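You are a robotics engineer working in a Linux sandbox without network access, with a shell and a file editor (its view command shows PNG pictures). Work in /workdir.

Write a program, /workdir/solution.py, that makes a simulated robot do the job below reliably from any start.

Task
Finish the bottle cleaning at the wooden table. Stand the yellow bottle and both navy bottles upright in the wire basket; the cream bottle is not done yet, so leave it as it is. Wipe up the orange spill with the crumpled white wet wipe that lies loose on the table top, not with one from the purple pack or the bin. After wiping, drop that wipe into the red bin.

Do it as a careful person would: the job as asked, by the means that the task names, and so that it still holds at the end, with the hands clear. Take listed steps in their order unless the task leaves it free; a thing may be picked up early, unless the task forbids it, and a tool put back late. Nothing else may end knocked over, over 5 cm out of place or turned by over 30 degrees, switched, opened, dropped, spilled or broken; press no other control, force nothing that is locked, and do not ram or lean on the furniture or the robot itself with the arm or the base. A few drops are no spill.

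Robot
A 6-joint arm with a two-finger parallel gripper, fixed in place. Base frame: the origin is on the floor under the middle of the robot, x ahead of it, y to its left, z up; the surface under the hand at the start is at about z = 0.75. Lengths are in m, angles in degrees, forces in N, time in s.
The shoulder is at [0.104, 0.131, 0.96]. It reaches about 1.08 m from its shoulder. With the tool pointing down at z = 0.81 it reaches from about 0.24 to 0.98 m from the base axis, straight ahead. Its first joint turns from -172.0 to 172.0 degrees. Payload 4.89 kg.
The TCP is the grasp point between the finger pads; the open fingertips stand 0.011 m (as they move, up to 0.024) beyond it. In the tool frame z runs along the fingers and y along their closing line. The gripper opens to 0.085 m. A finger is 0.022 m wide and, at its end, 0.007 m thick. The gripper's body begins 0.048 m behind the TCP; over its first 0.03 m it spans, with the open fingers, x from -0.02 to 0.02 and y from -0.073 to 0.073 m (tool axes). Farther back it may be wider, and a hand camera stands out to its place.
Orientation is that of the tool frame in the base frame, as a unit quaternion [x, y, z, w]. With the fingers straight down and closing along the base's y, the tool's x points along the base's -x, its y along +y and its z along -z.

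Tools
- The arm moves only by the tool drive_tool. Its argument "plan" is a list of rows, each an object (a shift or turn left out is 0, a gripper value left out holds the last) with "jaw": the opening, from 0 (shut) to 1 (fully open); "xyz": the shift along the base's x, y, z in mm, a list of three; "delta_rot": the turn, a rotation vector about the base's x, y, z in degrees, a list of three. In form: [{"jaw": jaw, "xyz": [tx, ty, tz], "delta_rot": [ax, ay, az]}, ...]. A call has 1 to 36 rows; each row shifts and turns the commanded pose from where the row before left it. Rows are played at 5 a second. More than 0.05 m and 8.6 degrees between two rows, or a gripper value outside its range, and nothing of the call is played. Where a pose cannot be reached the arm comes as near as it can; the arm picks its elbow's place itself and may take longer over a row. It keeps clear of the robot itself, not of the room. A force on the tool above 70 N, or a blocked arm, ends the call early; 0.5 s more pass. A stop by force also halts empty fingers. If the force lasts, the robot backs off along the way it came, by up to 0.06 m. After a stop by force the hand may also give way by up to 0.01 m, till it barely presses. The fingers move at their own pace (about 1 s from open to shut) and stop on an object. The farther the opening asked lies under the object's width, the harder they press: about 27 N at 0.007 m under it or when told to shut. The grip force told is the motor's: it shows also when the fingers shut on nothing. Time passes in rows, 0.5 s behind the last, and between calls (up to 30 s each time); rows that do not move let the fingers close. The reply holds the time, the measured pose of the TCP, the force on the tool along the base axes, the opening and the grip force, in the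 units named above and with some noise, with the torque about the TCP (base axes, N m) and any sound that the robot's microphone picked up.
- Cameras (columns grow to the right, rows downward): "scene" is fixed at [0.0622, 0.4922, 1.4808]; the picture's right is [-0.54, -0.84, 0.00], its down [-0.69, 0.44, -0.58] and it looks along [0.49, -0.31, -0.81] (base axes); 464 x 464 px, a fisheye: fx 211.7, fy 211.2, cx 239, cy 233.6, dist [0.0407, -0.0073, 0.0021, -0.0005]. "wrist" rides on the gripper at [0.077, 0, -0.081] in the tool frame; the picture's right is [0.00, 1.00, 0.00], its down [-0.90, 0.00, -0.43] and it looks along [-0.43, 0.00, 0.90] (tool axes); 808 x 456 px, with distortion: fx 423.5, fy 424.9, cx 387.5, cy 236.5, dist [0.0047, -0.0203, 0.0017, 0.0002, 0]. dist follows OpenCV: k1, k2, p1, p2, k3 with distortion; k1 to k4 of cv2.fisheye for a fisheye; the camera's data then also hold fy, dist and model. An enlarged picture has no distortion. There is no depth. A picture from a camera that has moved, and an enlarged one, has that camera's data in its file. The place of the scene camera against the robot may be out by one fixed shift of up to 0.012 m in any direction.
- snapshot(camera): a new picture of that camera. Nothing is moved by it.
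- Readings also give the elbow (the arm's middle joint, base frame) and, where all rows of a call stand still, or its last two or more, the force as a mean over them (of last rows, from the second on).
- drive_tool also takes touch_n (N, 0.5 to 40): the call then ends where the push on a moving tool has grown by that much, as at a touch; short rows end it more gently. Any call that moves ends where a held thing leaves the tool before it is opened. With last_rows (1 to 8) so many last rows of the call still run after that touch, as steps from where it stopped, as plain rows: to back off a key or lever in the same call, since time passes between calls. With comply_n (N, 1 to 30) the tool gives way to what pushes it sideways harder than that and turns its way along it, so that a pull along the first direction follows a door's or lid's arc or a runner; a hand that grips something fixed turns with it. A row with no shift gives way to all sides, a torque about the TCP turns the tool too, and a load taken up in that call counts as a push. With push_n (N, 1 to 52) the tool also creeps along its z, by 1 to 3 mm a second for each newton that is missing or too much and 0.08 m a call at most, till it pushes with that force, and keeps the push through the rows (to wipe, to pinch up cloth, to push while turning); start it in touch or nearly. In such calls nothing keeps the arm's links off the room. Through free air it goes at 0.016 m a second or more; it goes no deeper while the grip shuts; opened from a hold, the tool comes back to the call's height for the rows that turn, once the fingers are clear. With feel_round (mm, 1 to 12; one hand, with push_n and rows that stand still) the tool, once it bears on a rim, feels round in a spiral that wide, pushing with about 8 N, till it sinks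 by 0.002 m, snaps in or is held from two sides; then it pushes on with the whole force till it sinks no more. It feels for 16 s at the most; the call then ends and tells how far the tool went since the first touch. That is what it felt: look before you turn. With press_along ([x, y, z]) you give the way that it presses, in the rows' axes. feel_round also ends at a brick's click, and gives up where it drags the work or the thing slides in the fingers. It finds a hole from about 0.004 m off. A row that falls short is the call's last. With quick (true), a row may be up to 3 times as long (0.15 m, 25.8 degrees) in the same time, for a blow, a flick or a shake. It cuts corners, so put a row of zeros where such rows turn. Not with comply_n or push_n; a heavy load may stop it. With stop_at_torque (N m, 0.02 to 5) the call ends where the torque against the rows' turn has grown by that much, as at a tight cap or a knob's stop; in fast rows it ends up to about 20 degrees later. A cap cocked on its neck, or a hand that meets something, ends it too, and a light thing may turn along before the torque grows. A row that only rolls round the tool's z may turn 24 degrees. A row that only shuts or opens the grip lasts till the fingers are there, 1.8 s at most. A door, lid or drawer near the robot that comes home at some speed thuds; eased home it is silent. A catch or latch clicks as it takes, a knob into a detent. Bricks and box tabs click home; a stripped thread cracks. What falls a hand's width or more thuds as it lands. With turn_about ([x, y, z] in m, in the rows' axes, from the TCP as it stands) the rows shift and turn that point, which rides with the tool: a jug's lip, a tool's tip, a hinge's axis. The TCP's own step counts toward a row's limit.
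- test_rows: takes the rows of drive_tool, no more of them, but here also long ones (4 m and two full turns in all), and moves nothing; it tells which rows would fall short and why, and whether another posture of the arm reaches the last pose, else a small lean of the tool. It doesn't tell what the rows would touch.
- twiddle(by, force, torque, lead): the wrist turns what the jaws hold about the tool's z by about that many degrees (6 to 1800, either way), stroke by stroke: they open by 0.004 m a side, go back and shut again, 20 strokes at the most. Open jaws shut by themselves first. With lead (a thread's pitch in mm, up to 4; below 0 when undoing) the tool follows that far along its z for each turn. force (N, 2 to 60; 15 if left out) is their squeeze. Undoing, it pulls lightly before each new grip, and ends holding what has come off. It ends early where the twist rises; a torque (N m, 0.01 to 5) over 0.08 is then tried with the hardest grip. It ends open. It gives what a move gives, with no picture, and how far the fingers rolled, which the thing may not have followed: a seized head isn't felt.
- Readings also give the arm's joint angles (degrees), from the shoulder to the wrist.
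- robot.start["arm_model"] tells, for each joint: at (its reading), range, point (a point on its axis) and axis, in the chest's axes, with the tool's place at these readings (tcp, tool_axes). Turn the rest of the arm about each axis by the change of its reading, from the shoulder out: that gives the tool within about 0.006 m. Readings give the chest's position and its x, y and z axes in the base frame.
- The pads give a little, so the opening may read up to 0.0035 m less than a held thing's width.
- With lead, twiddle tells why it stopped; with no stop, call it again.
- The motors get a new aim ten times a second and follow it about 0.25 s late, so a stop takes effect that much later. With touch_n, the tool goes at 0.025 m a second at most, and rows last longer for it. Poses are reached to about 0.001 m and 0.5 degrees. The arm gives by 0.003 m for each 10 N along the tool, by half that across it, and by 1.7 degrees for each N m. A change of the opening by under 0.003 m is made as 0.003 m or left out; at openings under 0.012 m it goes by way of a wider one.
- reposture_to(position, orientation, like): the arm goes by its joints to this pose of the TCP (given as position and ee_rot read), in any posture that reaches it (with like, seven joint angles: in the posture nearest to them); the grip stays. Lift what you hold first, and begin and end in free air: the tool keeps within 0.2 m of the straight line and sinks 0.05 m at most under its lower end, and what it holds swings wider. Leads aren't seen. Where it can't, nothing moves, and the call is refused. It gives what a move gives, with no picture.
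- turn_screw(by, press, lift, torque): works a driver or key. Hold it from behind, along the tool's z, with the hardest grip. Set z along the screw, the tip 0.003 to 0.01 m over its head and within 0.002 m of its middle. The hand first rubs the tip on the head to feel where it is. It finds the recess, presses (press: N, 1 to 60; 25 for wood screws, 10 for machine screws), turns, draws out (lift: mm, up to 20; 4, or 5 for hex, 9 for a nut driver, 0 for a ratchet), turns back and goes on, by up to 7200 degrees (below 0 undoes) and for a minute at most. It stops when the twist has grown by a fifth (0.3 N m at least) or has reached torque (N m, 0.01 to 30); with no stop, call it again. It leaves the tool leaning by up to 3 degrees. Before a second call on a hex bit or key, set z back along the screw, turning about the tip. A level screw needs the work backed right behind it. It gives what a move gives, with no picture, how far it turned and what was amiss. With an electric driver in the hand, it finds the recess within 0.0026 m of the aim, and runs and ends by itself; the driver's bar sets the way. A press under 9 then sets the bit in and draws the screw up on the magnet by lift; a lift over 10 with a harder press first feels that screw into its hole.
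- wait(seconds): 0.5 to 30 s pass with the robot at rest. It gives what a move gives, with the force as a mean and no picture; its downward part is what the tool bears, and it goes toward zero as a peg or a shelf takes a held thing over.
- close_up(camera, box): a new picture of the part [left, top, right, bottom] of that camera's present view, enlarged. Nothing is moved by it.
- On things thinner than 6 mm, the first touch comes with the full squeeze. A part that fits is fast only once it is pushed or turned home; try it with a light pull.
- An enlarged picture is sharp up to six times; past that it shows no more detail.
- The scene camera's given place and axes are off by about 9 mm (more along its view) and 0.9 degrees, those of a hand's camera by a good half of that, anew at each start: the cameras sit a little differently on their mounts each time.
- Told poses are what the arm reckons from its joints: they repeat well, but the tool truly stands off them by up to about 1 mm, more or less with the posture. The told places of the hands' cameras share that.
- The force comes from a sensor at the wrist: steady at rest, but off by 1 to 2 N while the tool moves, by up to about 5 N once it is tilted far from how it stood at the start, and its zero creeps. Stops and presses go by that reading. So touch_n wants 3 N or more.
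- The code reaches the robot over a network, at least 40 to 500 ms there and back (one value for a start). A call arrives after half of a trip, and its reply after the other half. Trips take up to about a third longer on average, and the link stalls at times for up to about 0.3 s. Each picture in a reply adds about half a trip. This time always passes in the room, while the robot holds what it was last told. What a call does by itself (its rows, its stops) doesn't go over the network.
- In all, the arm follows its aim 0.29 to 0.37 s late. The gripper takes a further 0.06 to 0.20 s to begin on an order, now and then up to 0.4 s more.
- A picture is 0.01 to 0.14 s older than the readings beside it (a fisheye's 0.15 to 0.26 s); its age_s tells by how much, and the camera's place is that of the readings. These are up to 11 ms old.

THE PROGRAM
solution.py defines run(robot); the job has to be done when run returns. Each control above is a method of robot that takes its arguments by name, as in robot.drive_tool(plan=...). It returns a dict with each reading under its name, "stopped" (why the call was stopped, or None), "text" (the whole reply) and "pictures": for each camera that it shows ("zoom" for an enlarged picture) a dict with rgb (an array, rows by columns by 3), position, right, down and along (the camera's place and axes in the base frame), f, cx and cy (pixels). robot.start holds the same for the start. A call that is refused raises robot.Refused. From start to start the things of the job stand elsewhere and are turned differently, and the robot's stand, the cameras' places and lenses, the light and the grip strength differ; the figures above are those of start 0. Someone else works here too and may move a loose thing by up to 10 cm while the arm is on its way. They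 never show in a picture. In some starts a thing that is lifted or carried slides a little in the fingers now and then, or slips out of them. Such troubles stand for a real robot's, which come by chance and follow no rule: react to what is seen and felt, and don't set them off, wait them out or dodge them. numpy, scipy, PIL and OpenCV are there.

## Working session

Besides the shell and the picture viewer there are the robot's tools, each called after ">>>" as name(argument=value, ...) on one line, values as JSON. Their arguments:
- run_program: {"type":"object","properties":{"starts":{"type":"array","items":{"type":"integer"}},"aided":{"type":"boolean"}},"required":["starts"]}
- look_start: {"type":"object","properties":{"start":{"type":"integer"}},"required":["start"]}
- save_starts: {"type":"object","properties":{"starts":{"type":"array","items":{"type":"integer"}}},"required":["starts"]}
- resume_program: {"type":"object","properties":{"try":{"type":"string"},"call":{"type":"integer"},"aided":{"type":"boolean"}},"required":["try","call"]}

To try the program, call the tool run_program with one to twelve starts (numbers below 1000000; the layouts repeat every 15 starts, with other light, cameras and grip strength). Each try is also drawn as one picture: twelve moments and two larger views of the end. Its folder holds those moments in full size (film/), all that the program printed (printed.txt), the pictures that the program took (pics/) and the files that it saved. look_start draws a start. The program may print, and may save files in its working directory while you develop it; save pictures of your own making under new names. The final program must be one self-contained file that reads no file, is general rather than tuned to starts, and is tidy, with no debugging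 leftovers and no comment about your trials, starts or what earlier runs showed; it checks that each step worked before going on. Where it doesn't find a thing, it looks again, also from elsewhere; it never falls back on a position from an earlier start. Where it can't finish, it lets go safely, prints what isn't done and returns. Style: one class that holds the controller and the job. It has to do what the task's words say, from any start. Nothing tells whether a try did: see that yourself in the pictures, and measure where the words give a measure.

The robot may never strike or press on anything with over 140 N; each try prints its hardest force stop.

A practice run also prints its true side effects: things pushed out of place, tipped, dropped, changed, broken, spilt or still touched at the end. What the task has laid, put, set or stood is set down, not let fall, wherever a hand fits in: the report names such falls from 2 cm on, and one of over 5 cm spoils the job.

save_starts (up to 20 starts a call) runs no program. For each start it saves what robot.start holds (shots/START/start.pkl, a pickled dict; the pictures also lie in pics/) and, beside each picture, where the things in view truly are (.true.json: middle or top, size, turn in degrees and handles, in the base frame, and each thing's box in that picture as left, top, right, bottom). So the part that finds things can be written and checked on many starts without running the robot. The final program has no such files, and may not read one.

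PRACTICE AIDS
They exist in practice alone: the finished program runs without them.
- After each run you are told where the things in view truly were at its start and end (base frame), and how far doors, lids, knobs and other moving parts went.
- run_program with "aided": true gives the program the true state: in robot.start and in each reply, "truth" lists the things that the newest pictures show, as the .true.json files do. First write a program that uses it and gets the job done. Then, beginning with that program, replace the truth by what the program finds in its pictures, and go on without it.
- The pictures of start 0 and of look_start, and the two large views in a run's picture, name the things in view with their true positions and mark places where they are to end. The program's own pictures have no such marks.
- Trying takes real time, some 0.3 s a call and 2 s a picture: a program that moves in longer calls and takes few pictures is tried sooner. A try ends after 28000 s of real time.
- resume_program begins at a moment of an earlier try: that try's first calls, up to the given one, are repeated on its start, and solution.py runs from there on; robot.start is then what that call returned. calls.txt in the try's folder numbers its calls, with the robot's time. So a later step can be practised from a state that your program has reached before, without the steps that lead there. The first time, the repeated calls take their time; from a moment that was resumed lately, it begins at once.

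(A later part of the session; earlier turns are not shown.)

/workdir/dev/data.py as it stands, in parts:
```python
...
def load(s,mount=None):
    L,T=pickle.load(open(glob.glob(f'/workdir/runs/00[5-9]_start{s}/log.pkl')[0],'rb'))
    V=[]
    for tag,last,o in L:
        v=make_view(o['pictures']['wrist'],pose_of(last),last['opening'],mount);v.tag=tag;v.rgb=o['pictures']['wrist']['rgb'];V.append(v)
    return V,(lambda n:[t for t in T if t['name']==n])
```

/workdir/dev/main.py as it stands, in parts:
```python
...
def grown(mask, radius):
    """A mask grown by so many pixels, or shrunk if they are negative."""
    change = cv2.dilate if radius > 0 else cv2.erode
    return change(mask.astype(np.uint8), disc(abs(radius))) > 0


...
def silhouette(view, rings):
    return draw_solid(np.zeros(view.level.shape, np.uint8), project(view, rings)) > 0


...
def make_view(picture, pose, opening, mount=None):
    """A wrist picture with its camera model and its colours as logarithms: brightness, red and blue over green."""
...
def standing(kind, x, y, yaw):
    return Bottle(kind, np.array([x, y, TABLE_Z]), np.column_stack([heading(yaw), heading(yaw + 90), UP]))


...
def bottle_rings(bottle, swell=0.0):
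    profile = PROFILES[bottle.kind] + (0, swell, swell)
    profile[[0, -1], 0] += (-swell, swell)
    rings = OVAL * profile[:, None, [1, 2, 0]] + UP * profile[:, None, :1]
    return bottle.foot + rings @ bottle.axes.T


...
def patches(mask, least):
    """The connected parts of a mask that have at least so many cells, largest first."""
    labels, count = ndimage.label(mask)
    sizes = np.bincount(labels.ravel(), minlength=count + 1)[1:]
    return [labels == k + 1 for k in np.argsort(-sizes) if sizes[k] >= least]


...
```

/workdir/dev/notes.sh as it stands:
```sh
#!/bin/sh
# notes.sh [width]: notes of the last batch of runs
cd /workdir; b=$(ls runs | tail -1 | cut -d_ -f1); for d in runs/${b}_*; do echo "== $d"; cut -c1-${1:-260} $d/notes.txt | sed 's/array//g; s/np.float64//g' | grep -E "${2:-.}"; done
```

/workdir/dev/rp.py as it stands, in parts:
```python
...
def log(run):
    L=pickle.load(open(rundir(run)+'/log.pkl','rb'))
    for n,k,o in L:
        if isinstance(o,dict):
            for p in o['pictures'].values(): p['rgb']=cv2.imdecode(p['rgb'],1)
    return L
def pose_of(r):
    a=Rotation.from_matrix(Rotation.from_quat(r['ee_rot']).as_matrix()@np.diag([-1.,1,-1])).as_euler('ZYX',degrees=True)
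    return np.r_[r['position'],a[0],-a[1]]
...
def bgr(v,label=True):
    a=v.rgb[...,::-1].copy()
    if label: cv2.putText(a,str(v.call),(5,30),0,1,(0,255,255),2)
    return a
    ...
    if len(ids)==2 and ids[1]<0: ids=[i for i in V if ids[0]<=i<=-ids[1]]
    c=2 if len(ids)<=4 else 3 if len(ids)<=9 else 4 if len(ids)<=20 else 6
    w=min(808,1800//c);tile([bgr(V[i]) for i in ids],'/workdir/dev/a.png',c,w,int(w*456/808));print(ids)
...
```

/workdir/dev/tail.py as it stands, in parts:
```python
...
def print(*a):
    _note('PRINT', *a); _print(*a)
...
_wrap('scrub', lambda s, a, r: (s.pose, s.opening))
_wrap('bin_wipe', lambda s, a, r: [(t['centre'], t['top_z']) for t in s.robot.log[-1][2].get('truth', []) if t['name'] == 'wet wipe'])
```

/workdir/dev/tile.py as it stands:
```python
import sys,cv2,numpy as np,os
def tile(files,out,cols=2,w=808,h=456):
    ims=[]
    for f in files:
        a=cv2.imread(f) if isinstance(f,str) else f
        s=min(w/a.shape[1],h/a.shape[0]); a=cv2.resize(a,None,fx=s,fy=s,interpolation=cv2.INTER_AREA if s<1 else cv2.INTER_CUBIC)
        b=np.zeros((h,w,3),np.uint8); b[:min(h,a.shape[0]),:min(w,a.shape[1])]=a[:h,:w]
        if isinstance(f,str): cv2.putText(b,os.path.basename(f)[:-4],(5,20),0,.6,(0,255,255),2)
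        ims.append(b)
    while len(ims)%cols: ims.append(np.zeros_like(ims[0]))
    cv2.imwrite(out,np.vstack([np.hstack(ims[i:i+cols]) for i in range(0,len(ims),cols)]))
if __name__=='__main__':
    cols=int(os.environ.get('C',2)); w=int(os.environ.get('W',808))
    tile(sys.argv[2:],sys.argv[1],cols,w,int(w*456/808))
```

```bash
cd /workdir && sh dev/notes.sh 200 | awk '/== /{n=0} {n++; if(n<62)print}' | grep -v "^find_" | cut -c1-190
```

```text
== runs/014_start48
[13 22s] find_things (True, 6, ['navy [ 0.925 -0.192  0.836] yaw-27 tilt0', 'navy [ 0.915 -0.272  0.836] yaw-34 tilt0', 'yellow [0.801 0.169 0.83 ] yaw-51 tilt0', 'cream [ 0.954 -0.047  0.81
  measure yellow [0.801 0.17  0.83 ] yaw-55 tilt0 0.99
[17 32s] choose_grasp (([  0.801,   0.17 ,   0.891, -55.   ,   0.   ]), 0.029, -0.025)
  measure yellow [0.802 0.17  0.83 ] yaw-55 tilt0 0.99
[25 48s] pick_bottle (([  0.802,   0.171,   0.92 , -55.026,   0.097]), 0.0304)
[28 54s] take_view ('held', 'yellow [ 0.46  -0.363  1.015] yaw-60 tilt0', 'lean 0.4', 'rim', (0.0), ([0.461, -0.362, 1.012], 122.0, 1))
call 30 t 65.6 row 17: the force on the tool changed b None [0.4603, -0.3627, 0.9004] [0.3, -0.4, 0.7]
[32 70s] set_down (([  0.461,  -0.363,   0.982, -59.9  ,   0.596]), 'yellow [ 0.46  -0.363  0.83 ] yaw-60 tilt0')
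  measure navy [ 0.924 -0.191  0.836] yaw-25 tilt0 0.95
[37 78s] choose_grasp (([   0.924,   -0.191,    0.916, -135.   ,  -10.   ]), 0.035, -0.0235)
  measure navy [ 0.924 -0.191  0.836] yaw-25 tilt0 0.92
[44 94s] pick_bottle (([   0.923,   -0.191,    0.946, -135.262,  -10.187]), 0.036)
call 46 t 100.5 row 18: the held thing left the tool; t thud [0.3989, -0.4886, 1.1512] [-0.5, 0.4, -0.3]
PRINT Trouble: what the hand held has slipped out.
[60 126s] find_things (True, 6, ['cream [ 0.954 -0.047  0.817] yaw92 tilt0', 'yellow [ 0.416 -0.319  0.83 ] yaw6 tilt0', 'navy [ 0.394 -0.453  0.769] yaw-155 tilt90', 'navy [ 0.914 -0.272  0
  measure navy [ 0.912 -0.268  0.836] yaw-33 tilt0 0.91
[64 136s] choose_grasp (([   0.911,   -0.269,    0.915, -133.333,  -20.   ]), 0.035, -0.0229)
  measure navy [ 0.912 -0.269  0.836] yaw-36 tilt0 0.9
[71 151s] pick_bottle (([   0.911,   -0.27 ,    0.946, -135.744,  -20.107]), 0.0367)
[74 157s] take_view ('held', 'navy [ 0.48  -0.367  1.02 ] yaw-110 tilt0', 'lean -20.1', 'rim', (0.0), ([0.479, -0.366, 1.018], 71.0, 0))
call 75 t 164.4 row 31: the force on the tool changed b None [0.4796, -0.3671, 0.9532] [0.5, -1.1, 1.1]
PRINT Trouble: the bottle did not come to rest where it should.
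[78 172s] take_view ('held', 'navy [0.701 0.08  0.896] yaw-65 tilt0', 'lean -20.1', 'rim', (0.0), ([0.699, 0.079, 0.89], 115.0, 0))
call 80 t 178.7 row 17: the force on the tool changed b None [0.6996, 0.0795, 0.9209] [0.3, -0.4, 0.8]
[82 183s] set_down (([   0.7  ,    0.08 ,    0.982, -164.907,  -19.78 ]), 'navy [0.7   0.08  0.836] yaw-65 tilt0')
[95 207s] find_things (True, 6, ['cream [ 0.954 -0.047  0.817] yaw92 tilt0', 'navy [ 0.393 -0.453  0.769] yaw-154 tilt90', 'navy [0.698 0.082 0.836] yaw-70 tilt0', 'yellow [ 0.451 -0.33   0.
  measure navy [0.698 0.081 0.836] yaw-60 tilt0 0.95
[99 216s] choose_grasp (([   0.698,    0.081,    0.916, -150.   ,    0.   ]), 0.035, -0.025)
  measure navy [0.698 0.081 0.836] yaw-60 tilt0 0.95
[106 232s] pick_bottle (([   0.698,    0.081,    0.946, -150.454,    0.198]), 0.0364)
call 108 t 237.4 row 11: the held thing left the tool; t thud [0.5557, -0.2331, 1.1047] [-0.3, -0.5, -0.3]
PRINT Trouble: what the hand held has slipped out.
call 109 t 239.4  thud, thud [0.5558, -0.2329, 1.1048] [-0.5, -0.5, -0.3]
[122 264s] find_things (False, 6, ['cream [ 0.954 -0.048  0.817] yaw92 tilt0', 'navy [ 0.394 -0.454  0.769] yaw-154 tilt90', 'yellow [ 0.417 -0.315  0.83 ] yaw3 tilt0'], ([ 0.431, -0.414, 80
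[126 274s] find_things (False, 8, ['cream [ 0.954 -0.048  0.817] yaw93 tilt0', 'navy [ 0.394 -0.454  0.769] yaw-154 tilt90', 'yellow [ 0.423 -0.316  0.83 ] yaw0 tilt0'], ([ 0.431, -0.414, 81
[130 284s] find_things (False, 10, ['cream [ 0.954 -0.048  0.817] yaw92 tilt0', 'navy [ 0.393 -0.453  0.769] yaw-154 tilt90', 'yellow [ 0.449 -0.319  0.83 ] yaw-3 tilt0'], ([ 0.43 , -0.415, 
[134 296s] find_things (False, 12, ['cream [ 0.954 -0.048  0.817] yaw93 tilt0', 'navy [ 0.393 -0.453  0.769] yaw-154 tilt90', 'yellow [ 0.447 -0.319  0.83 ] yaw0 tilt0'], ([ 0.43 , -0.415, 8
PRINT Trouble: a yellow bottle is not where it was.
[151 330s] find_things (False, 6, ['cream [ 0.954 -0.048  0.817] yaw92 tilt0', 'navy [ 0.394 -0.453  0.769] yaw-154 tilt90', 'yellow [ 0.454 -0.33   0.769] yaw90 tilt90'], ([ 0.431, -0.414, 
[155 341s] find_things (False, 8, ['cream [ 0.953 -0.048  0.817] yaw92 tilt0', 'navy [ 0.393 -0.453  0.769] yaw-154 tilt90', 'yellow [ 0.422 -0.316  0.83 ] yaw-3 tilt0'], ([ 0.431, -0.414, 8
[159 351s] find_things (False, 10, ['cream [ 0.954 -0.048  0.817] yaw92 tilt0', 'navy [ 0.393 -0.453  0.769] yaw-154 tilt90', 'yellow [ 0.452 -0.329  0.769] yaw89 tilt90'], ([ 0.43 , -0.414,
[163 365s] find_things (False, 12, ['cream [ 0.954 -0.048  0.817] yaw93 tilt0', 'navy [ 0.393 -0.453  0.769] yaw-154 tilt90', 'yellow [ 0.452 -0.329  0.769] yaw89 tilt90'], ([ 0.43 , -0.414,
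  measure navy [ 0.395 -0.453  0.769] yaw-154 tilt90 0.82
[167 380s] choose_grasp (([  0.411,  -0.485,   0.779, -64.167,  10.   ]), 0.061, 0.0034)
  measure navy [ 0.395 -0.452  0.769] yaw-154 tilt90 0.87
[176 399s] pick_bottle (([  0.411,  -0.484,   0.992, -64.129,  10.228]), 0.0576)
[180 407s] take_view ('held', 'navy [0.7   0.081 0.897] yaw-150 tilt0', 'lean -80.0', 'rim', (0.0), ([0.702, 0.076, 0.896], 21.0, 2))
call 182 t 414.3 row 19: the force on the tool changed b None [0.704, 0.0699, 0.7989] [1.8, 0.5, 1.2]
[184 420s] set_down (([  0.704,   0.07 ,   1.005, -59.761, -79.625]), 'navy [0.699 0.079 0.836] yaw-150 tilt0')
  measure navy [0.703 0.074 0.836] yaw23 tilt0 0.97
[189 428s] choose_grasp (([  0.703,   0.074,   0.916, -66.667,   0.   ]), 0.035, -0.025)
  measure navy [0.703 0.074 0.836] yaw23 tilt0 0.97
[196 444s] pick_bottle (([  0.703,   0.073,   0.945, -66.586,  -0.066]), 0.0364)
call 198 t 451.1 row 19: the held thing left the tool; t thud [0.4358, -0.4963, 1.1] [0.3, -1.0, -0.1]
PRINT Trouble: what the hand held has slipped out.
[212 476s] find_things (False, 6, ['cream [ 0.954 -0.048  0.817] yaw92 tilt0', 'navy [ 0.46  -0.484  0.836] yaw7 tilt0', 'yellow [ 0.453 -0.33   0.769] yaw89 tilt90'], ([ 0.431, -0.414, 80.8
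[216 487s] find_things (False, 8, ['cream [ 0.954 -0.048  0.817] yaw91 tilt0', 'navy [ 0.46  -0.488  0.836] yaw-13 tilt0', 'yellow [ 0.425 -0.314  0.83 ] yaw-1 tilt0'], ([ 0.431, -0.414, 80.
[220 498s] find_things (True, 10, ['cream [ 0.954 -0.048  0.817] yaw91 tilt0', 'navy [ 0.463 -0.494  0.836] yaw-20 tilt0', 'yellow [ 0.446 -0.318  0.83 ] yaw-7 tilt0', 'navy [ 0.467 -0.511  
PRINT Trouble: a navy bottle is not where it was.
[235 528s] find_things (False, 6, ['cream [ 0.954 -0.047  0.817] yaw92 tilt0', 'navy [ 0.46  -0.487  0.836] yaw-9 tilt0', 'yellow [ 0.453 -0.33   0.769] yaw90 tilt90'], ([ 0.43 , -0.414, 80.
== runs/014_start49
[13 25s] find_things (False, 6, ['navy [ 0.953 -0.145  0.836] yaw44 tilt0', 'navy [ 1.016 -0.336  0.836] yaw30 tilt0', 'yellow [1.001 0.124 0.83 ] yaw48 tilt0'], ([ 0.356, -0.377, -0.562]), 
[17 35s] find_things (False, 8, ['navy [ 0.953 -0.145  0.836] yaw44 tilt0', 'navy [ 1.014 -0.336  0.836] yaw28 tilt0', 'yellow [1.001 0.124 0.83 ] yaw50 tilt0'], ([ 0.356, -0.376, -0.75 ]), 
[21 46s] find_things (False, 10, ['navy [ 0.953 -0.145  0.836] yaw44 tilt0', 'navy [ 1.014 -0.335  0.836] yaw28 tilt0', 'yellow [1.001 0.124 0.83 ] yaw50 tilt0'], ([ 0.356, -0.376, -0.75 ]),
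[25 60s] find_things (False, 12, ['navy [ 0.953 -0.145  0.836] yaw44 tilt0', 'navy [ 1.014 -0.335  0.836] yaw28 tilt0', 'yellow [1.002 0.124 0.83 ] yaw50 tilt0'], ([ 0.356, -0.376, -0.75 ]),
  measure navy [ 0.953 -0.145  0.836] yaw45 tilt0 0.97
[29 72s] choose_grasp (([  0.952,  -0.145,   0.916, -35.   ,  10.   ]), 0.035, -0.0229)
  measure navy [ 0.953 -0.145  0.836] yaw43 tilt0 0.97
[36 89s] pick_bottle (([  0.953,  -0.145,   0.946, -36.503,  10.015]), 0.0369)
[39 96s] take_view ('held', 'navy [ 0.436 -0.357  1.02 ] yaw80 tilt0', 'lean 10.0', 'rim', (0.0), ([0.44, -0.358, 1.016], 79.0, 0))
call 41 t 107.6 row 17: the force on the tool changed b None [0.4365, -0.3579, 0.9248] [0.0, 0.4, 1.3]
[43 112s] set_down (([ 0.437, -0.359,  0.981,  0.353, 10.327]), 'navy [ 0.438 -0.357  0.836] yaw80 tilt0')
  measure yellow [1.004 0.126 0.83 ] yaw47 tilt0 0.99
[48 122s] choose_grasp (([   0.985,    0.118,    0.89 , -157.333,  -40.   ]), 0.038, -0.006)
  measure yellow [1.003 0.125 0.83 ] yaw50 tilt0 0.99
[56 145s] pick_bottle (([   0.985,    0.116,    0.919, -153.916,  -39.993]), 0.0296)
[59 153s] take_view ('held', 'yellow [ 0.301 -0.356  1.015] yaw99 tilt0', 'lean -40.0', 'rim', (0.0), ([0.301, -0.35, 1.012], 78.0, 2))
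call 60 t 157.1 row 13: the held thing left the tool; t thud [0.2962, -0.3745, 1.0146] [-0.6, -0.2, 0.2]
PRINT Trouble: what the hand held has slipped out.
[74 186s] find_things (True, 6, ['navy [ 1.015 -0.335  0.836] yaw32 tilt0', 'navy [ 0.472 -0.351  0.836] yaw154 tilt0', 'yellow [ 0.362 -0.399  0.769] yaw68 tilt90', 'cream [ 0.732 -0.088  0
  measure navy [ 0.478 -0.354  0.836] yaw95 tilt0 0.92
[78 197s] choose_grasp (([  0.48 ,  -0.355,   0.915,  -5.   , -30.   ]), 0.035, -0.0092)
  measure navy [ 0.481 -0.355  0.836] yaw93 tilt0 0.93
[86 217s] pick_bottle (([  0.396,  -0.282,   1.136,  -6.679, -29.973]), 0.0355)
[88 220s] take_view ('held', 'navy [ 0.437 -0.336  1.021] yaw130 tilt0', 'lean -29.8', 'rim', (0.0), ([0.436, -0.341, 1.027], 139.0, 12))
call 90 t 233.5 row 22: the force on the tool changed b None [0.4381, -0.3366, 0.9175] [0.0, -0.3, -0.2]
[92 238s] set_down (([  0.438,  -0.336,   0.982,  29.959, -29.73 ]), 'navy [ 0.437 -0.336  0.836] yaw130 tilt0')
  measure navy [ 1.013 -0.335  0.836] yaw27 tilt0 0.95
[97 247s] choose_grasp (([   1.011,   -0.334,    0.915, -193.333,  -40.   ]), 0.032, 0.007)
  measure navy [ 1.014 -0.336  0.836] yaw26 tilt0 0.96
[106 272s] pick_bottle (([   1.012,   -0.335,    0.945, -194.062,  -39.939]), 0.0352)
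[110 281s] take_view ('held', 'navy [0.66  0.08  0.896] yaw70 tilt0', 'lean -39.9', 'rim', (0.0), ([0.661, 0.08, 0.894], -101.0, 1))
PRINT Trouble: a cream bottle is not where it was.
[113 287s] take_view ('held', 'navy [0.66  0.08  0.897] yaw70 tilt0', 'lean -39.9', 'rim', (0.0), ([0.66, 0.08, 0.894], -101.0, 1))
call 115 t 294.9 row 19: the force on the tool changed b None [0.6588, 0.0787, 0.9161] [0.4, -0.8, 1.8]
[117 299s] set_down (([   0.658,    0.079,    0.981, -150.427,  -40.252]), 'navy [0.661 0.08  0.836] yaw70 tilt0')
[130 326s] find_things (True, 6, ['yellow [ 0.353 -0.409  0.769] yaw60 tilt90', 'cream [ 0.735 -0.088  0.817] yaw60 tilt0', 'navy [ 0.425 -0.34   0.836] yaw11 tilt0', 'navy [0.66  0.081 0.83
PRINT Trouble: a cream bottle is not where it was.
[147 362s] find_things (True, 6, ['yellow [ 0.352 -0.408  0.769] yaw62 tilt90', 'cream [ 0.734 -0.089  0.817] yaw58 tilt0', 'navy [ 0.428 -0.34   0.836] yaw20 tilt0', 'navy [0.66  0.081 0.83
PRINT Trouble: a cream bottle is not where it was.
[164 396s] find_things (True, 6, ['yellow [ 0.353 -0.407  0.769] yaw62 tilt90', 'cream [ 0.733 -0.088  0.817] yaw60 tilt0', 'navy [ 0.425 -0.34   0.836] yaw17 tilt0', 'navy [0.66  0.08  0.83
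PRINT Trouble: a cream bottle is not where it was.
[181 431s] find_things (True, 6, ['yellow [ 0.351 -0.407  0.769] yaw60 tilt90', 'cream [ 0.732 -0.088  0.817] yaw57 tilt0', 'navy [ 0.424 -0.339  0.836] yaw17 tilt0', 'navy [0.66  0.082 0.83
PRINT Trouble: a cream bottle is not where it was.
[198 466s] find_things (True, 6, ['yellow [ 0.351 -0.407  0.769] yaw61 tilt90', 'cream [ 0.732 -0.089  0.817] yaw60 tilt0', 'navy [ 0.428 -0.339  0.836] yaw20 tilt0', 'navy [0.66  0.081 0.83
PRINT Trouble: a cream bottle is not where it was.
[215 502s] find_things (True, 6, ['yellow [ 0.351 -0.407  0.769] yaw62 tilt90', 'cream [ 0.732 -0.09   0.817] yaw59 tilt0', 'navy [ 0.425 -0.339  0.836] yaw15 tilt0', 'navy [0.66  0.081 0.83
PRINT Trouble: a cream bottle is not where it was.
[232 538s] find_things (True, 6, ['yellow [ 0.353 -0.408  0.769] yaw60 tilt90', 'cream [ 0.732 -0.09   0.817] yaw60 tilt0', 'navy [ 0.428 -0.336  0.836] yaw13 tilt0', 'navy [0.66  0.081 0.83
PRINT Trouble: a cream bottle is not where it was.
[249 573s] find_things (True, 6, ['yellow [ 0.352 -0.408  0.769] yaw62 tilt90', 'cream [ 0.733 -0.09   0.817] yaw58 tilt0', 'navy [ 0.432 -0.337  0.836] yaw17 tilt0', 'navy [0.66  0.081 0.83
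PRINT Trouble: a cream bottle is not where it was.
[266 610s] find_things (True, 6, ['yellow [ 0.352 -0.407  0.769] yaw61 tilt90', 'cream [ 0.733 -0.09   0.817] yaw60 tilt0', 'navy [ 0.428 -0.337  0.836] yaw10 tilt0', 'navy [0.66  0.081 0.83
PRINT Trouble: a cream bottle is not where it was.
[284 650s] find_things (True, 6, ['yellow [ 0.351 -0.407  0.769] yaw60 tilt90', 'cream [ 0.733 -0.09   0.817] yaw59 tilt0', 'navy [ 0.432 -0.337  0.836] yaw20 tilt0', 'navy [0.66  0.081 0.83
PRINT Trouble: a cream bottle is not where it was.
[300 684s] find_things (True, 6, ['yellow [ 0.352 -0.408  0.769] yaw61 tilt90', 'cream [ 0.733 -0.089  0.817] yaw60 tilt0', 'navy [ 0.425 -0.337  0.836] yaw20 tilt0', 'navy [0.66  0.081 0.83
PRINT Trouble: a cream bottle is not where it was.
[316 717s] find_things (True, 6, ['yellow [ 0.353 -0.408  0.769] yaw62 tilt90', 'cream [ 0.733 -0.09   0.817] yaw60 tilt0', 'navy [ 0.428 -0.338  0.836] yaw12 tilt0', 'navy [0.66  0.082 0.83
PRINT Trouble: a cream bottle is not where it was.
[332 749s] find_things (True, 6, ['yellow [ 0.351 -0.408  0.769] yaw61 tilt90', 'cream [ 0.733 -0.089  0.817] yaw60 tilt0', 'navy [ 0.427 -0.338  0.836] yaw13 tilt0', 'navy [0.66  0.081 0.83
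```

View /workdir/runs/014_start48/film.png

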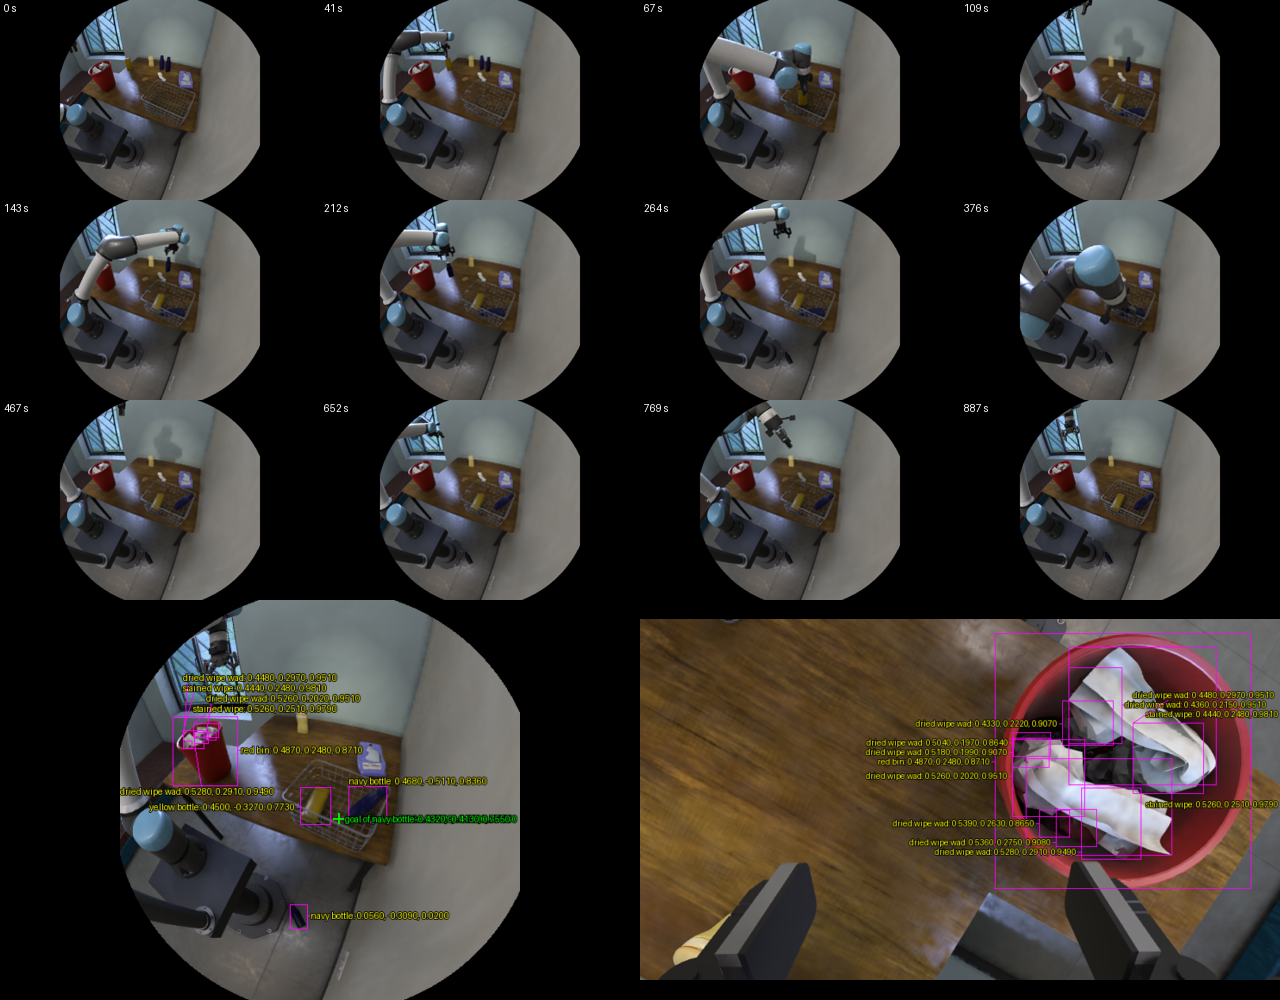

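```bash
cd /workdir && python3 dev/rp.py 014_start49 27 29 32 53 59 76 78 88 110 && cd dev && python3 -c "
from rp import *
L=log('014_start49');last={}
for i,(n,k,o) in enumerate(L[:120]):
    if isinstance(o,dict):
        for t in o.get('truth',[]):
            if t['name']=='cream bottle':
                s=(t['centre'],t['tilt'])
                if last.get(0)!=s: print(i,s,t['yaw']);last[0]=s
for i,(n,k,o) in enumerate(L[:112]):
    if n=='drive_tool' and (29<i<40 or 48<i<61 or 95<i): print(i,round(o['t'],1),pose_of(o),len(k['plan']),o['opening'],o['finger_force'],o.get('heard'))
"
```

```text
Traceback (most recent call last):
  File "/workdir/dev/rp.py", line 49, in <module>
    w=min(808,1800//c);tile([bgr(V[i]) for i in ids],'/workdir/dev/a.png',c,w,int(w*456/808));print(ids)
                                 ~^^^
KeyError: 53
```

View /workdir/dev/a.png

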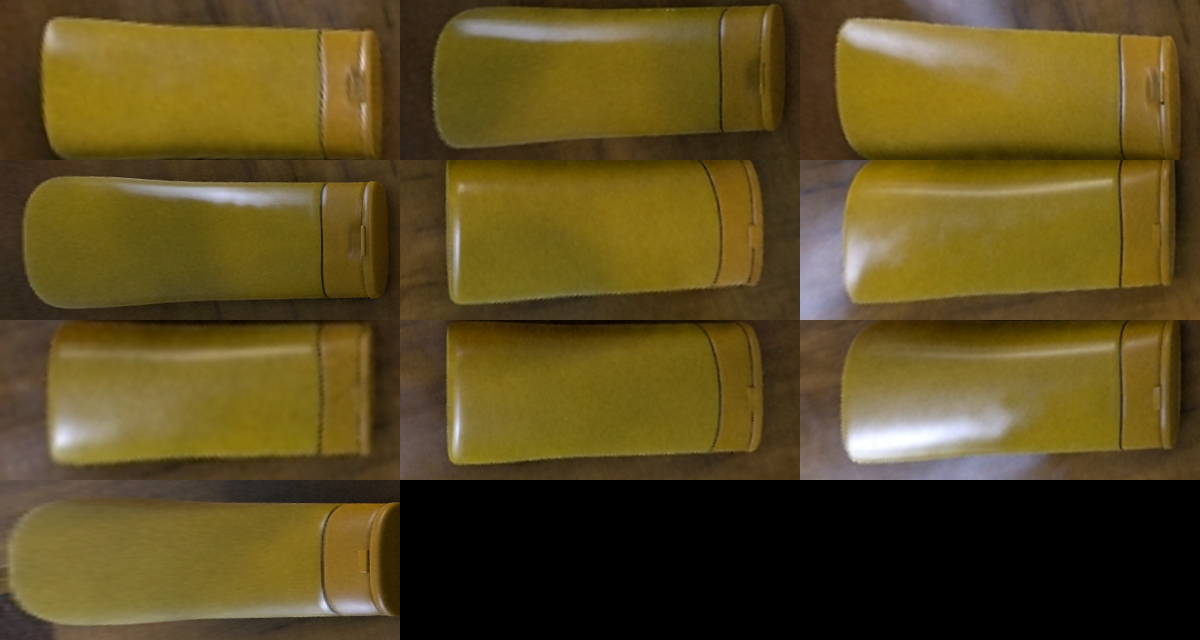

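```bash
cd /workdir && sed -i 's/    c=2 if len(ids)<=4/    ids=[i for i in ids if i in V]\n    c=2 if len(ids)<=4/' dev/rp.py && python3 dev/rp.py 014_start49 11 13 27 29 32 46 48 52 59 76 78 88 && cd dev && python3 -c "
from rp import *
L=log('014_start49');last={}
for i,(n,k,o) in enumerate(L[:120]):
    if isinstance(o,dict):
        for t in o.get('truth',[]):
            if t['name']=='cream bottle':
                s=(t['centre'],t['tilt'])
                if last.get(0)!=s: print(i,s,t['yaw']);last[0]=s
for i,(n,k,o) in enumerate(L[:112]):
    if n=='drive_tool' and (29<i<40 or 48<i<61): print(i,round(o['t'],1),pose_of(o),len(k['plan']),o['opening'],o['finger_force'],o.get('heard'))
"
```

```text
[11, 13, 27, 29, 32, 46, 48, 52, 59, 76, 78, 88]
10 ([0.818, -0.04, 0.813], 0) -87.0
71 ([0.747, -0.091, 0.77], 89) -57.0
30 75.6 [ 0.874 -0.19   1.018 30.001 20.064] 3 0.0684 0.1 None
31 78.9 [  0.943  -0.139   0.975 -35.164   9.976] 12 0.0684 0.0 None
33 81.4 [  0.947  -0.14    0.958 -36.51   10.015] 4 0.0684 0.0 None
34 84.2 [  0.952  -0.146   0.916 -36.51   10.015] 9 0.0684 0.0 None
35 86.6 [  0.952  -0.146   0.916 -36.51   10.015] 3 0.0369 38.4 None
36 88.8 [  0.953  -0.145   0.946 -36.51   10.015] 6 0.0369 37.9 None
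37 93.8 [ 0.435 -0.358  1.152 -0.095 10.441] 18 0.0365 36.5 None
38 95.7 [ 0.436 -0.358  1.101 -0.232  9.756] 5 0.0365 36.4 None
49 125.0 [ 0.938  0.059  1.012 44.764 19.886] 3 0.068 0.1 None
50 127.1 [ 0.868  0.055  1.021 44.773 19.99 ] 5 0.068 0.1 None
51 134.4 [   0.94     0.1      0.95  -157.236  -39.854] 32 0.068 0.1 None
53 136.9 [   0.953    0.101    0.932 -153.792  -40.218] 4 0.068 0.1 None
54 140.1 [   0.986    0.116    0.89  -153.941  -40.122] 11 0.068 0.0 None
55 142.7 [   0.985    0.116    0.89  -153.902  -39.993] 3 0.0296 39.4 None
56 144.9 [   0.985    0.116    0.919 -153.902  -39.993] 6 0.0296 39.8 None
57 151.3 [   0.296   -0.376    1.125 -105.04   -39.792] 25 0.0293 37.7 None
58 153.3 [   0.296   -0.374    1.075 -104.844  -39.799] 5 0.0293 38.1 None
60 157.1 [   0.296   -0.374    1.015 -105.209  -40.345] 32 0.0 1.1 thud
```

View /workdir/dev/a.png

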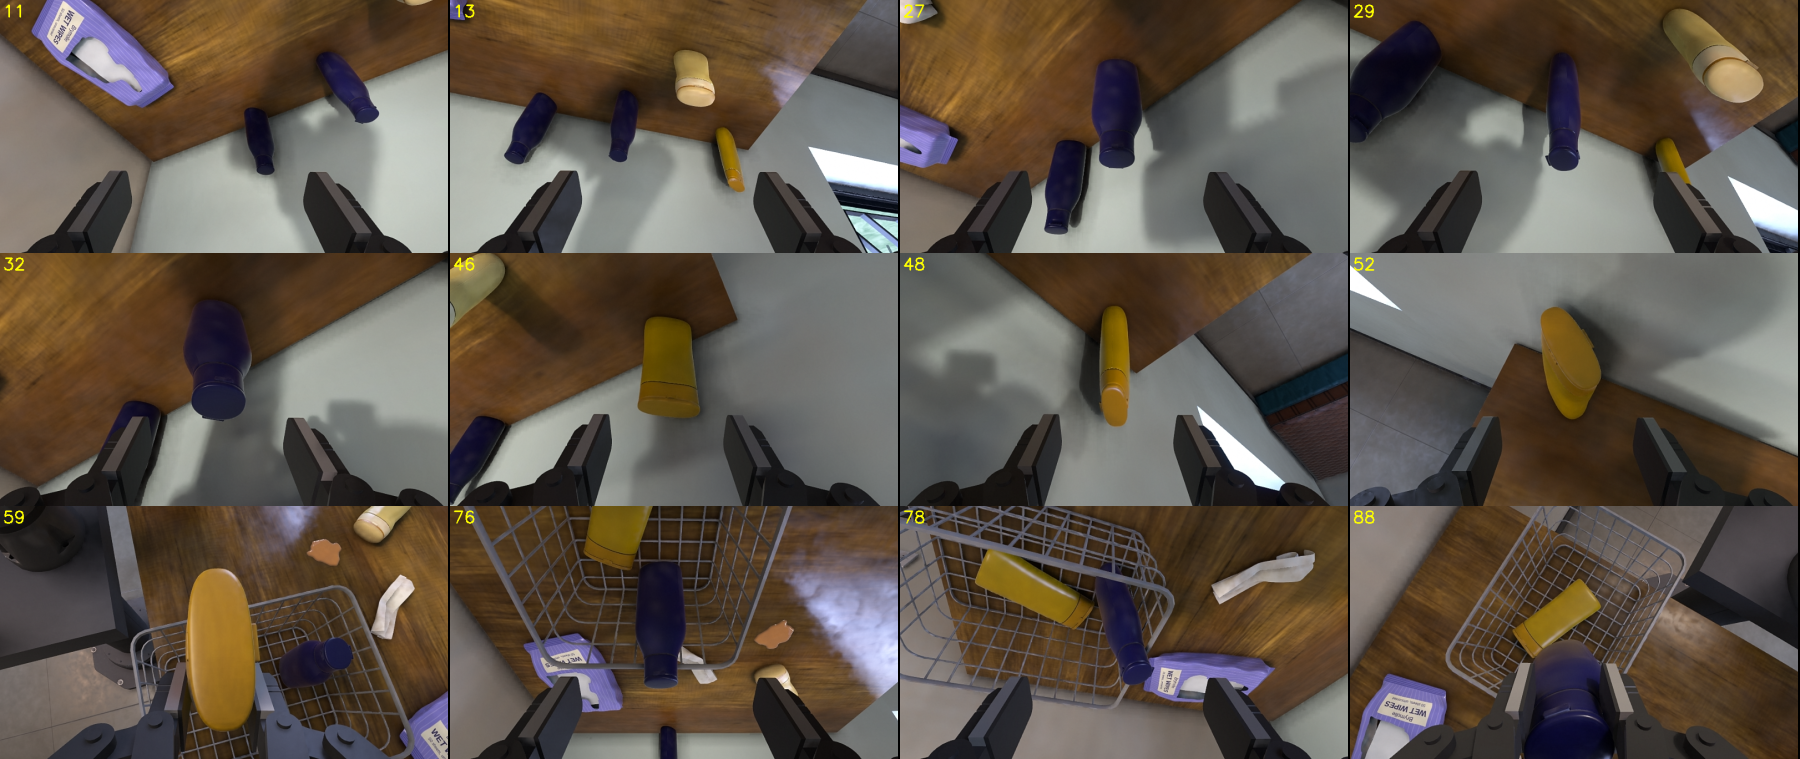

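>>> save_starts(starts=[48,49,100,101,102,103,104,105,106,107,108,109,110,111,112,113,114,115,116,117])

```text
shots/48: start.pkl, pics/000_scene.true.json, pics/000_wrist.true.json
shots/49: start.pkl, pics/000_scene.true.json, pics/000_wrist.true.json
shots/100: start.pkl, pics/000_scene.true.json, pics/000_wrist.true.json
shots/101: start.pkl, pics/000_scene.true.json, pics/000_wrist.true.json
shots/102: start.pkl, pics/000_scene.true.json, pics/000_wrist.true.json
shots/103: start.pkl, pics/000_scene.true.json, pics/000_wrist.true.json
shots/104: start.pkl, pics/000_scene.true.json, pics/000_wrist.true.json
shots/105: start.pkl, pics/000_scene.true.json, pics/000_wrist.true.json
shots/106: start.pkl, pics/000_scene.true.json, pics/000_wrist.true.json
shots/107: start.pkl, pics/000_scene.true.json, pics/000_wrist.true.json
shots/108: start.pkl, pics/000_scene.true.json, pics/000_wrist.true.json
shots/109: start.pkl, pics/000_scene.true.json, pics/000_wrist.true.json
shots/110: start.pkl, pics/000_scene.true.json, pics/000_wrist.true.json
shots/111: start.pkl, pics/000_scene.true.json, pics/000_wrist.true.json
shots/112: start.pkl, pics/000_scene.true.json, pics/000_wrist.true.json
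shots/113: start.pkl, pics/000_scene.true.json, pics/000_wrist.true.json
shots/114: start.pkl, pics/000_scene.true.json, pics/000_wrist.true.json
shots/115: start.pkl, pics/000_scene.true.json, pics/000_wrist.true.json
shots/116: start.pkl, pics/000_scene.true.json, pics/000_wrist.true.json
shots/117: start.pkl, pics/000_scene.true.json, pics/000_wrist.true.json
```

```bash
cd /workdir && ls shots shots/0 shots/0/pics; cat dev/data.py; python3 -c "
import json,glob
f=glob.glob('shots/3/pics/*wrist*.true.json')[0];d=json.load(open(f));print(type(d),str(d)[:600])"
```

```text
shots:
0
1
10
100
101
102
103
104
105
106
107
108
109
11
110
111
112
113
114
115
116
117
12
13
14
15
16
17
18
19
2
3
4
48
49
5
6
7
8
9

shots/0:
pics
start.pkl

shots/0/pics:
000_scene.json
000_scene.png
000_scene.true.json
000_wrist.json
000_wrist.png
000_wrist.true.json
import sys; sys.path.insert(0,'/workdir/dev')
import pickle,glob,time,os
from main import *
np.set_printoptions(precision=4,suppress=True,linewidth=170)
def pose_of(r):
    a=Rotation.from_matrix(Rotation.from_quat(r['ee_rot']).as_matrix()@np.diag([-1.,1,-1])).as_euler('ZYX',degrees=True)
    return np.r_[r['position'],a[0],-a[1]]
def load(s,mount=None):
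    L,T=pickle.load(open(glob.glob(f'/workdir/runs/00[5-9]_start{s}/log.pkl')[0],'rb'))
    V=[]
    for tag,last,o in L:
        v=make_view(o['pictures']['wrist'],pose_of(last),last['opening'],mount);v.tag=tag;v.rgb=o['pictures']['wrist']['rgb'];V.append(v)
    return V,(lambda n:[t for t in T if t['name']==n])
<class 'dict'> {'time_s': 0.0, 'things': [{'name': 'yellow bottle', 'centre': [0.802, 0.17, 0.827], 'size': [0.069, 0.037, 0.154], 'yaw': 129.0, 'tilt': 0, 'foot_top_z': [0.75, 0.904], 'box': [671, 308, 785, 403]}, {'name': 'basket', 'top': [0.432, -0.413, 0.755], 'size': [0.26, 0.18], 'yaw': -99.0}, {'name': 'navy bottle', 'centre': [0.924, -0.191, 0.834], 'size': [0.061, 0.039, 0.169], 'yaw': -26.0, 'tilt': 0, 'foot_top_z': [0.75, 0.919], 'box': [454, 365, 496, 462]}, {'name': 'navy bottle', 'centre': [0.911, -0.269, 0.834], 'size': [0.061, 0.039, 0.169], 'yaw': 145.0, 'tilt': 0, 'foot_top_z': [0.75, 0.919
```

```bash
cd /workdir/dev && cat > t_col.py <<'E'
from rp import *
import json
def shot(s):
    o=pickle.load(open(f'/workdir/shots/{s}/start.pkl','rb'));v=make_view(o['pictures']['wrist'],pose_of(o),.085);v.rgb=o['pictures']['wrist']['rgb'];v.call=s
    v.truth=json.load(open(f'/workdir/shots/{s}/pics/000_wrist.true.json'))['things'];return v
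def pix(v,kind):
    m=np.zeros(v.level.shape,bool)
    for t in v.truth:
        if t['name']==kind+' bottle' and t['tilt']<3: m|=silhouette(v,bottle_rings(standing(kind,*t['centre'][:2],t['yaw']),-.009))
    return m&v.free
S=sorted(int(s) for s in os.listdir('/workdir/shots'))
if __name__=='__main__':
  ims=[]
  for s in S:
    v=shot(s);w=v.colours['wood']&v.free;m=pix(v,'cream')
    q=lambda a,m:' '.join('%5.2f'%x for x in np.percentile(a[m],(15,50,85)))
    if m.sum()>150:
        print('%3d wood r%.2f b%.2f l%.2f k%.2f'%(s,*[np.median(a[w]) for a in (v.red,v.blue,v.level,v.red+.13*v.blue)]),'| cream k',q(v.red+.13*v.blue,m),'b',q(v.blue,m),'l',q(v.level,m),'hit %.2f'%v.colours['cream'][m].mean(),'| y %.2f n %.2f'%tuple(v.colours[k][pix(v,k)].mean() if pix(v,k).sum()>100 else -1 for k in ('yellow','navy')))
    ims.append(bgr(v))
  tile(ims,'a.png',7,280,158)
E
python3 t_col.py
```

```text
(no output)
```

View /workdir/dev/a.png

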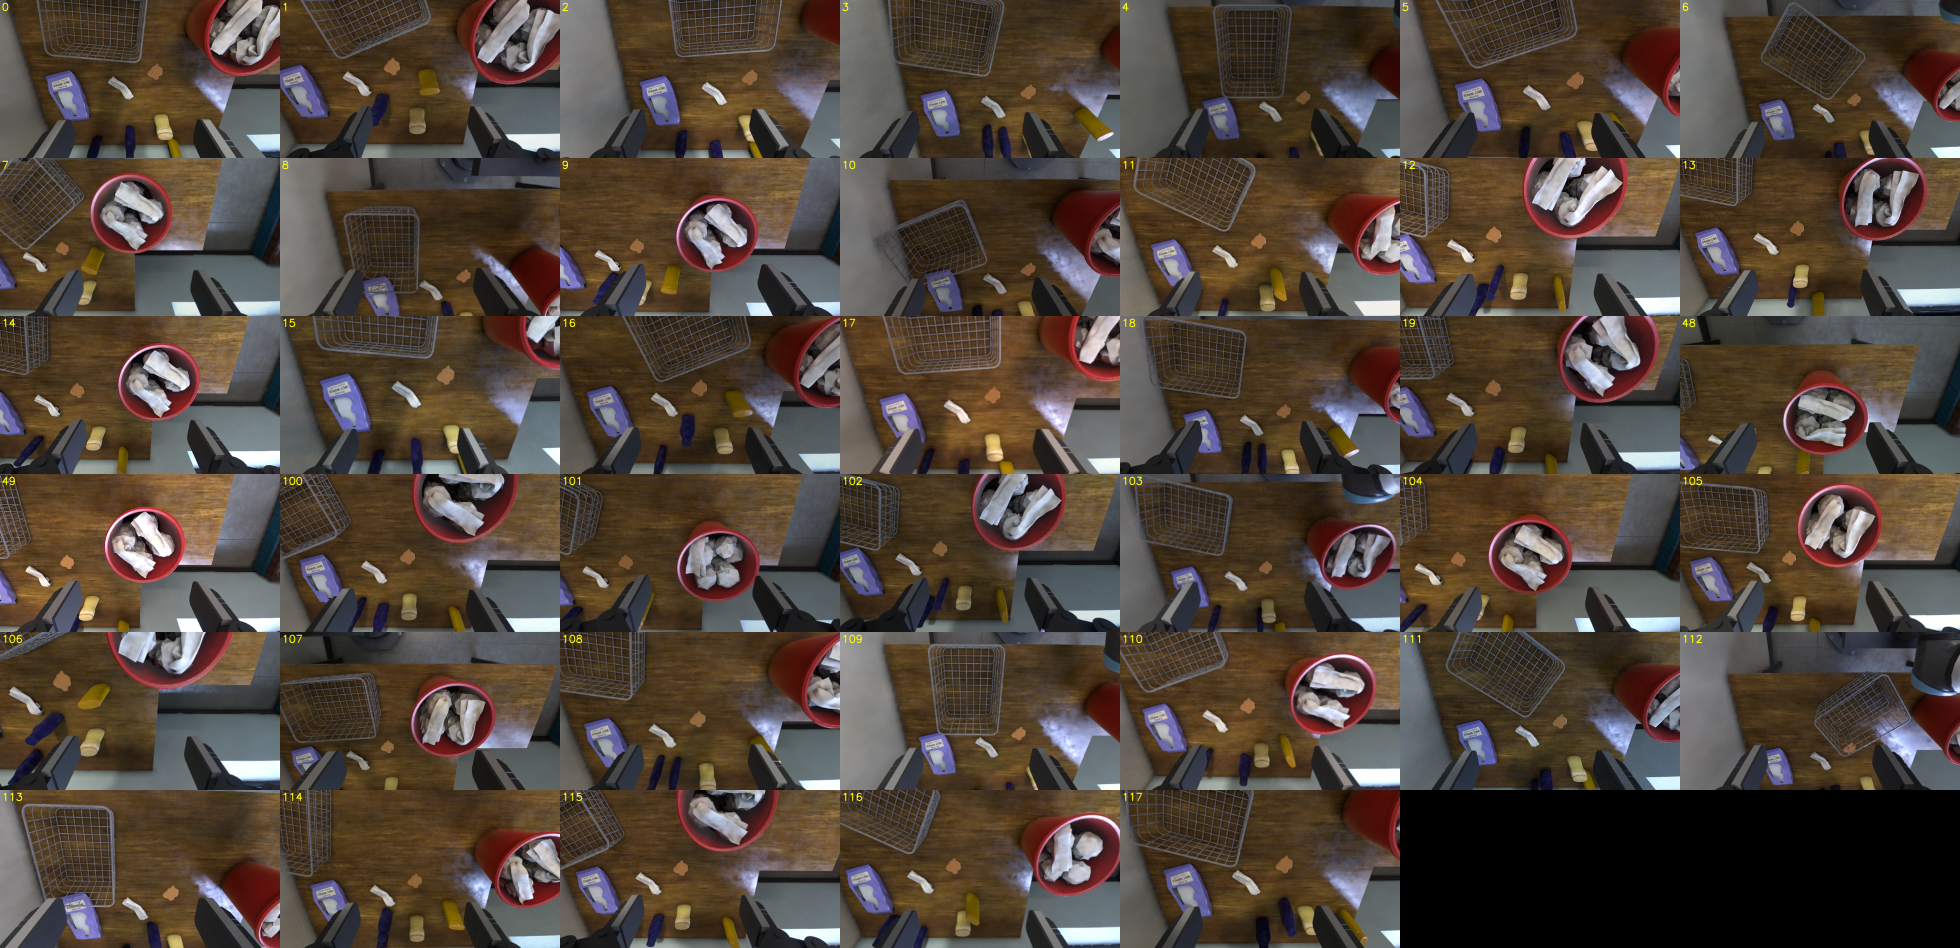

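```bash
cd /workdir/dev && cat > t_col2.py <<'E'
from t_col import *
R=[]
for s in S:
    v=shot(s);w=(v.blue<-.3)&(v.red>.1)&(v.red<.6)&v.free
    t=[t for t in v.truth if t['name']=='wet wipe']
    if not t: continue
    l,tp,r,b=t[0]['box'];m=np.zeros(w.shape,bool);m[max(tp,0):b,max(l,0):r]=1;m&=(v.blue>-.3)&(v.level>4.5)&v.free;m=grown(m,-2)
    if m.sum()<100: continue
    sat=w&(v.blue<np.percentile(v.blue[w],50))
    # cream: bright, moderately yellow blobs in the far half
    c=grown((v.level>np.median(v.level[w])+.5)&(v.blue<-.25)&(v.blue>-.9)&(v.red<.24)&v.free,-4);c[:280]=0
    P=patches(c,200);cc=[np.median(a[P[0]]) for a in (v.red,v.blue,v.level)] if P else [np.nan]*3
    R.append([s,*[np.median(a[m]) for a in (v.red,v.blue,v.level)],*[np.median(a[sat]) for a in (v.red,v.blue,v.level)],*cc])
R=np.array(R);np.set_printoptions(precision=2)
print('start | wipe r b l | wood r b l | cream r b l');print(R[np.argsort(R[:,1])][np.r_[0:5,len(R)//2-2:len(R)//2+2,-7:0]])
print('mean',np.nanmean(R,0),'\nsd',np.nanstd(R,0));ok=np.isfinite(R[:,7]);print(np.corrcoef(R[ok,1:].T))
E
python3 t_col2.py
```

```text
start | wipe r b l | wood r b l | cream r b l
[[111.    -0.06   0.06   5.2    0.2   -0.51   4.03   0.03  -0.48   4.96]
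 [ 15.    -0.04   0.04   5.2    0.24  -0.56   4.19   0.06  -0.51   5.22]
 [  3.    -0.03   0.01   5.11   0.27  -0.58   4.03    nan    nan    nan]
 [ 18.    -0.01   0.02   5.01   0.29  -0.57   4.01   0.09  -0.52   5.13]
 [  4.    -0.01  -0.03   4.93   0.28  -0.63   3.82    nan    nan    nan]
 [ 19.     0.01  -0.01   5.14   0.29  -0.59   4.06   0.12  -0.56   4.88]
 [101.     0.01  -0.02   5.21   0.29  -0.58   4.07    nan    nan    nan]
 [ 14.     0.02  -0.02   5.29   0.29  -0.58   4.17   0.11  -0.56   5.1 ]
 [ 16.     0.02  -0.01   5.12   0.3   -0.64   3.99   0.13  -0.56   4.61]
 [110.     0.03  -0.02   5.34   0.31  -0.6    4.19   0.16  -0.56   4.76]
 [  1.     0.04  -0.02   5.17   0.3   -0.62   4.04   0.15  -0.56   4.58]
 [ 12.     0.04  -0.02   5.34   0.31  -0.58   4.3    0.13  -0.56   5.06]
 [ 11.     0.04  -0.05   5.29   0.32  -0.64   4.18   0.14  -0.46   4.93]
 [104.     0.04  -0.05   5.31   0.34  -0.65   4.16    nan    nan    nan]
 [ 49.     0.05  -0.03   5.41   0.32  -0.56   4.37   0.15  -0.52   5.18]
 [ 17.     0.07  -0.04   5.39   0.35  -0.62   4.27   0.17  -0.56   5.27]]
mean [54.87  0.01 -0.01  5.19  0.29 -0.59  4.1   0.12 -0.54  4.97] 
sd [49.05  0.02  0.02  0.12  0.03  0.03  0.11  0.03  0.03  0.2 ]
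[[ 1.   -0.85  0.5   0.94 -0.54  0.49  0.94 -0.34  0.04]
 [-0.85  1.   -0.34 -0.89  0.78 -0.42 -0.85  0.42  0.01]
 [ 0.5  -0.34  1.    0.36  0.03  0.78  0.38  0.07  0.23]
 [ 0.94 -0.89  0.36  1.   -0.69  0.41  0.92 -0.39  0.08]
 [-0.54  0.78  0.03 -0.69  1.    0.01 -0.63  0.47  0.2 ]
 [ 0.49 -0.42  0.78  0.41  0.01  1.    0.36 -0.04  0.61]
 [ 0.94 -0.85  0.38  0.92 -0.63  0.36  1.   -0.42 -0.19]
 [-0.34  0.42  0.07 -0.39  0.47 -0.04 -0.42  1.    0.11]
 [ 0.04  0.01  0.23  0.08  0.2   0.61 -0.19  0.11  1.  ]]
```

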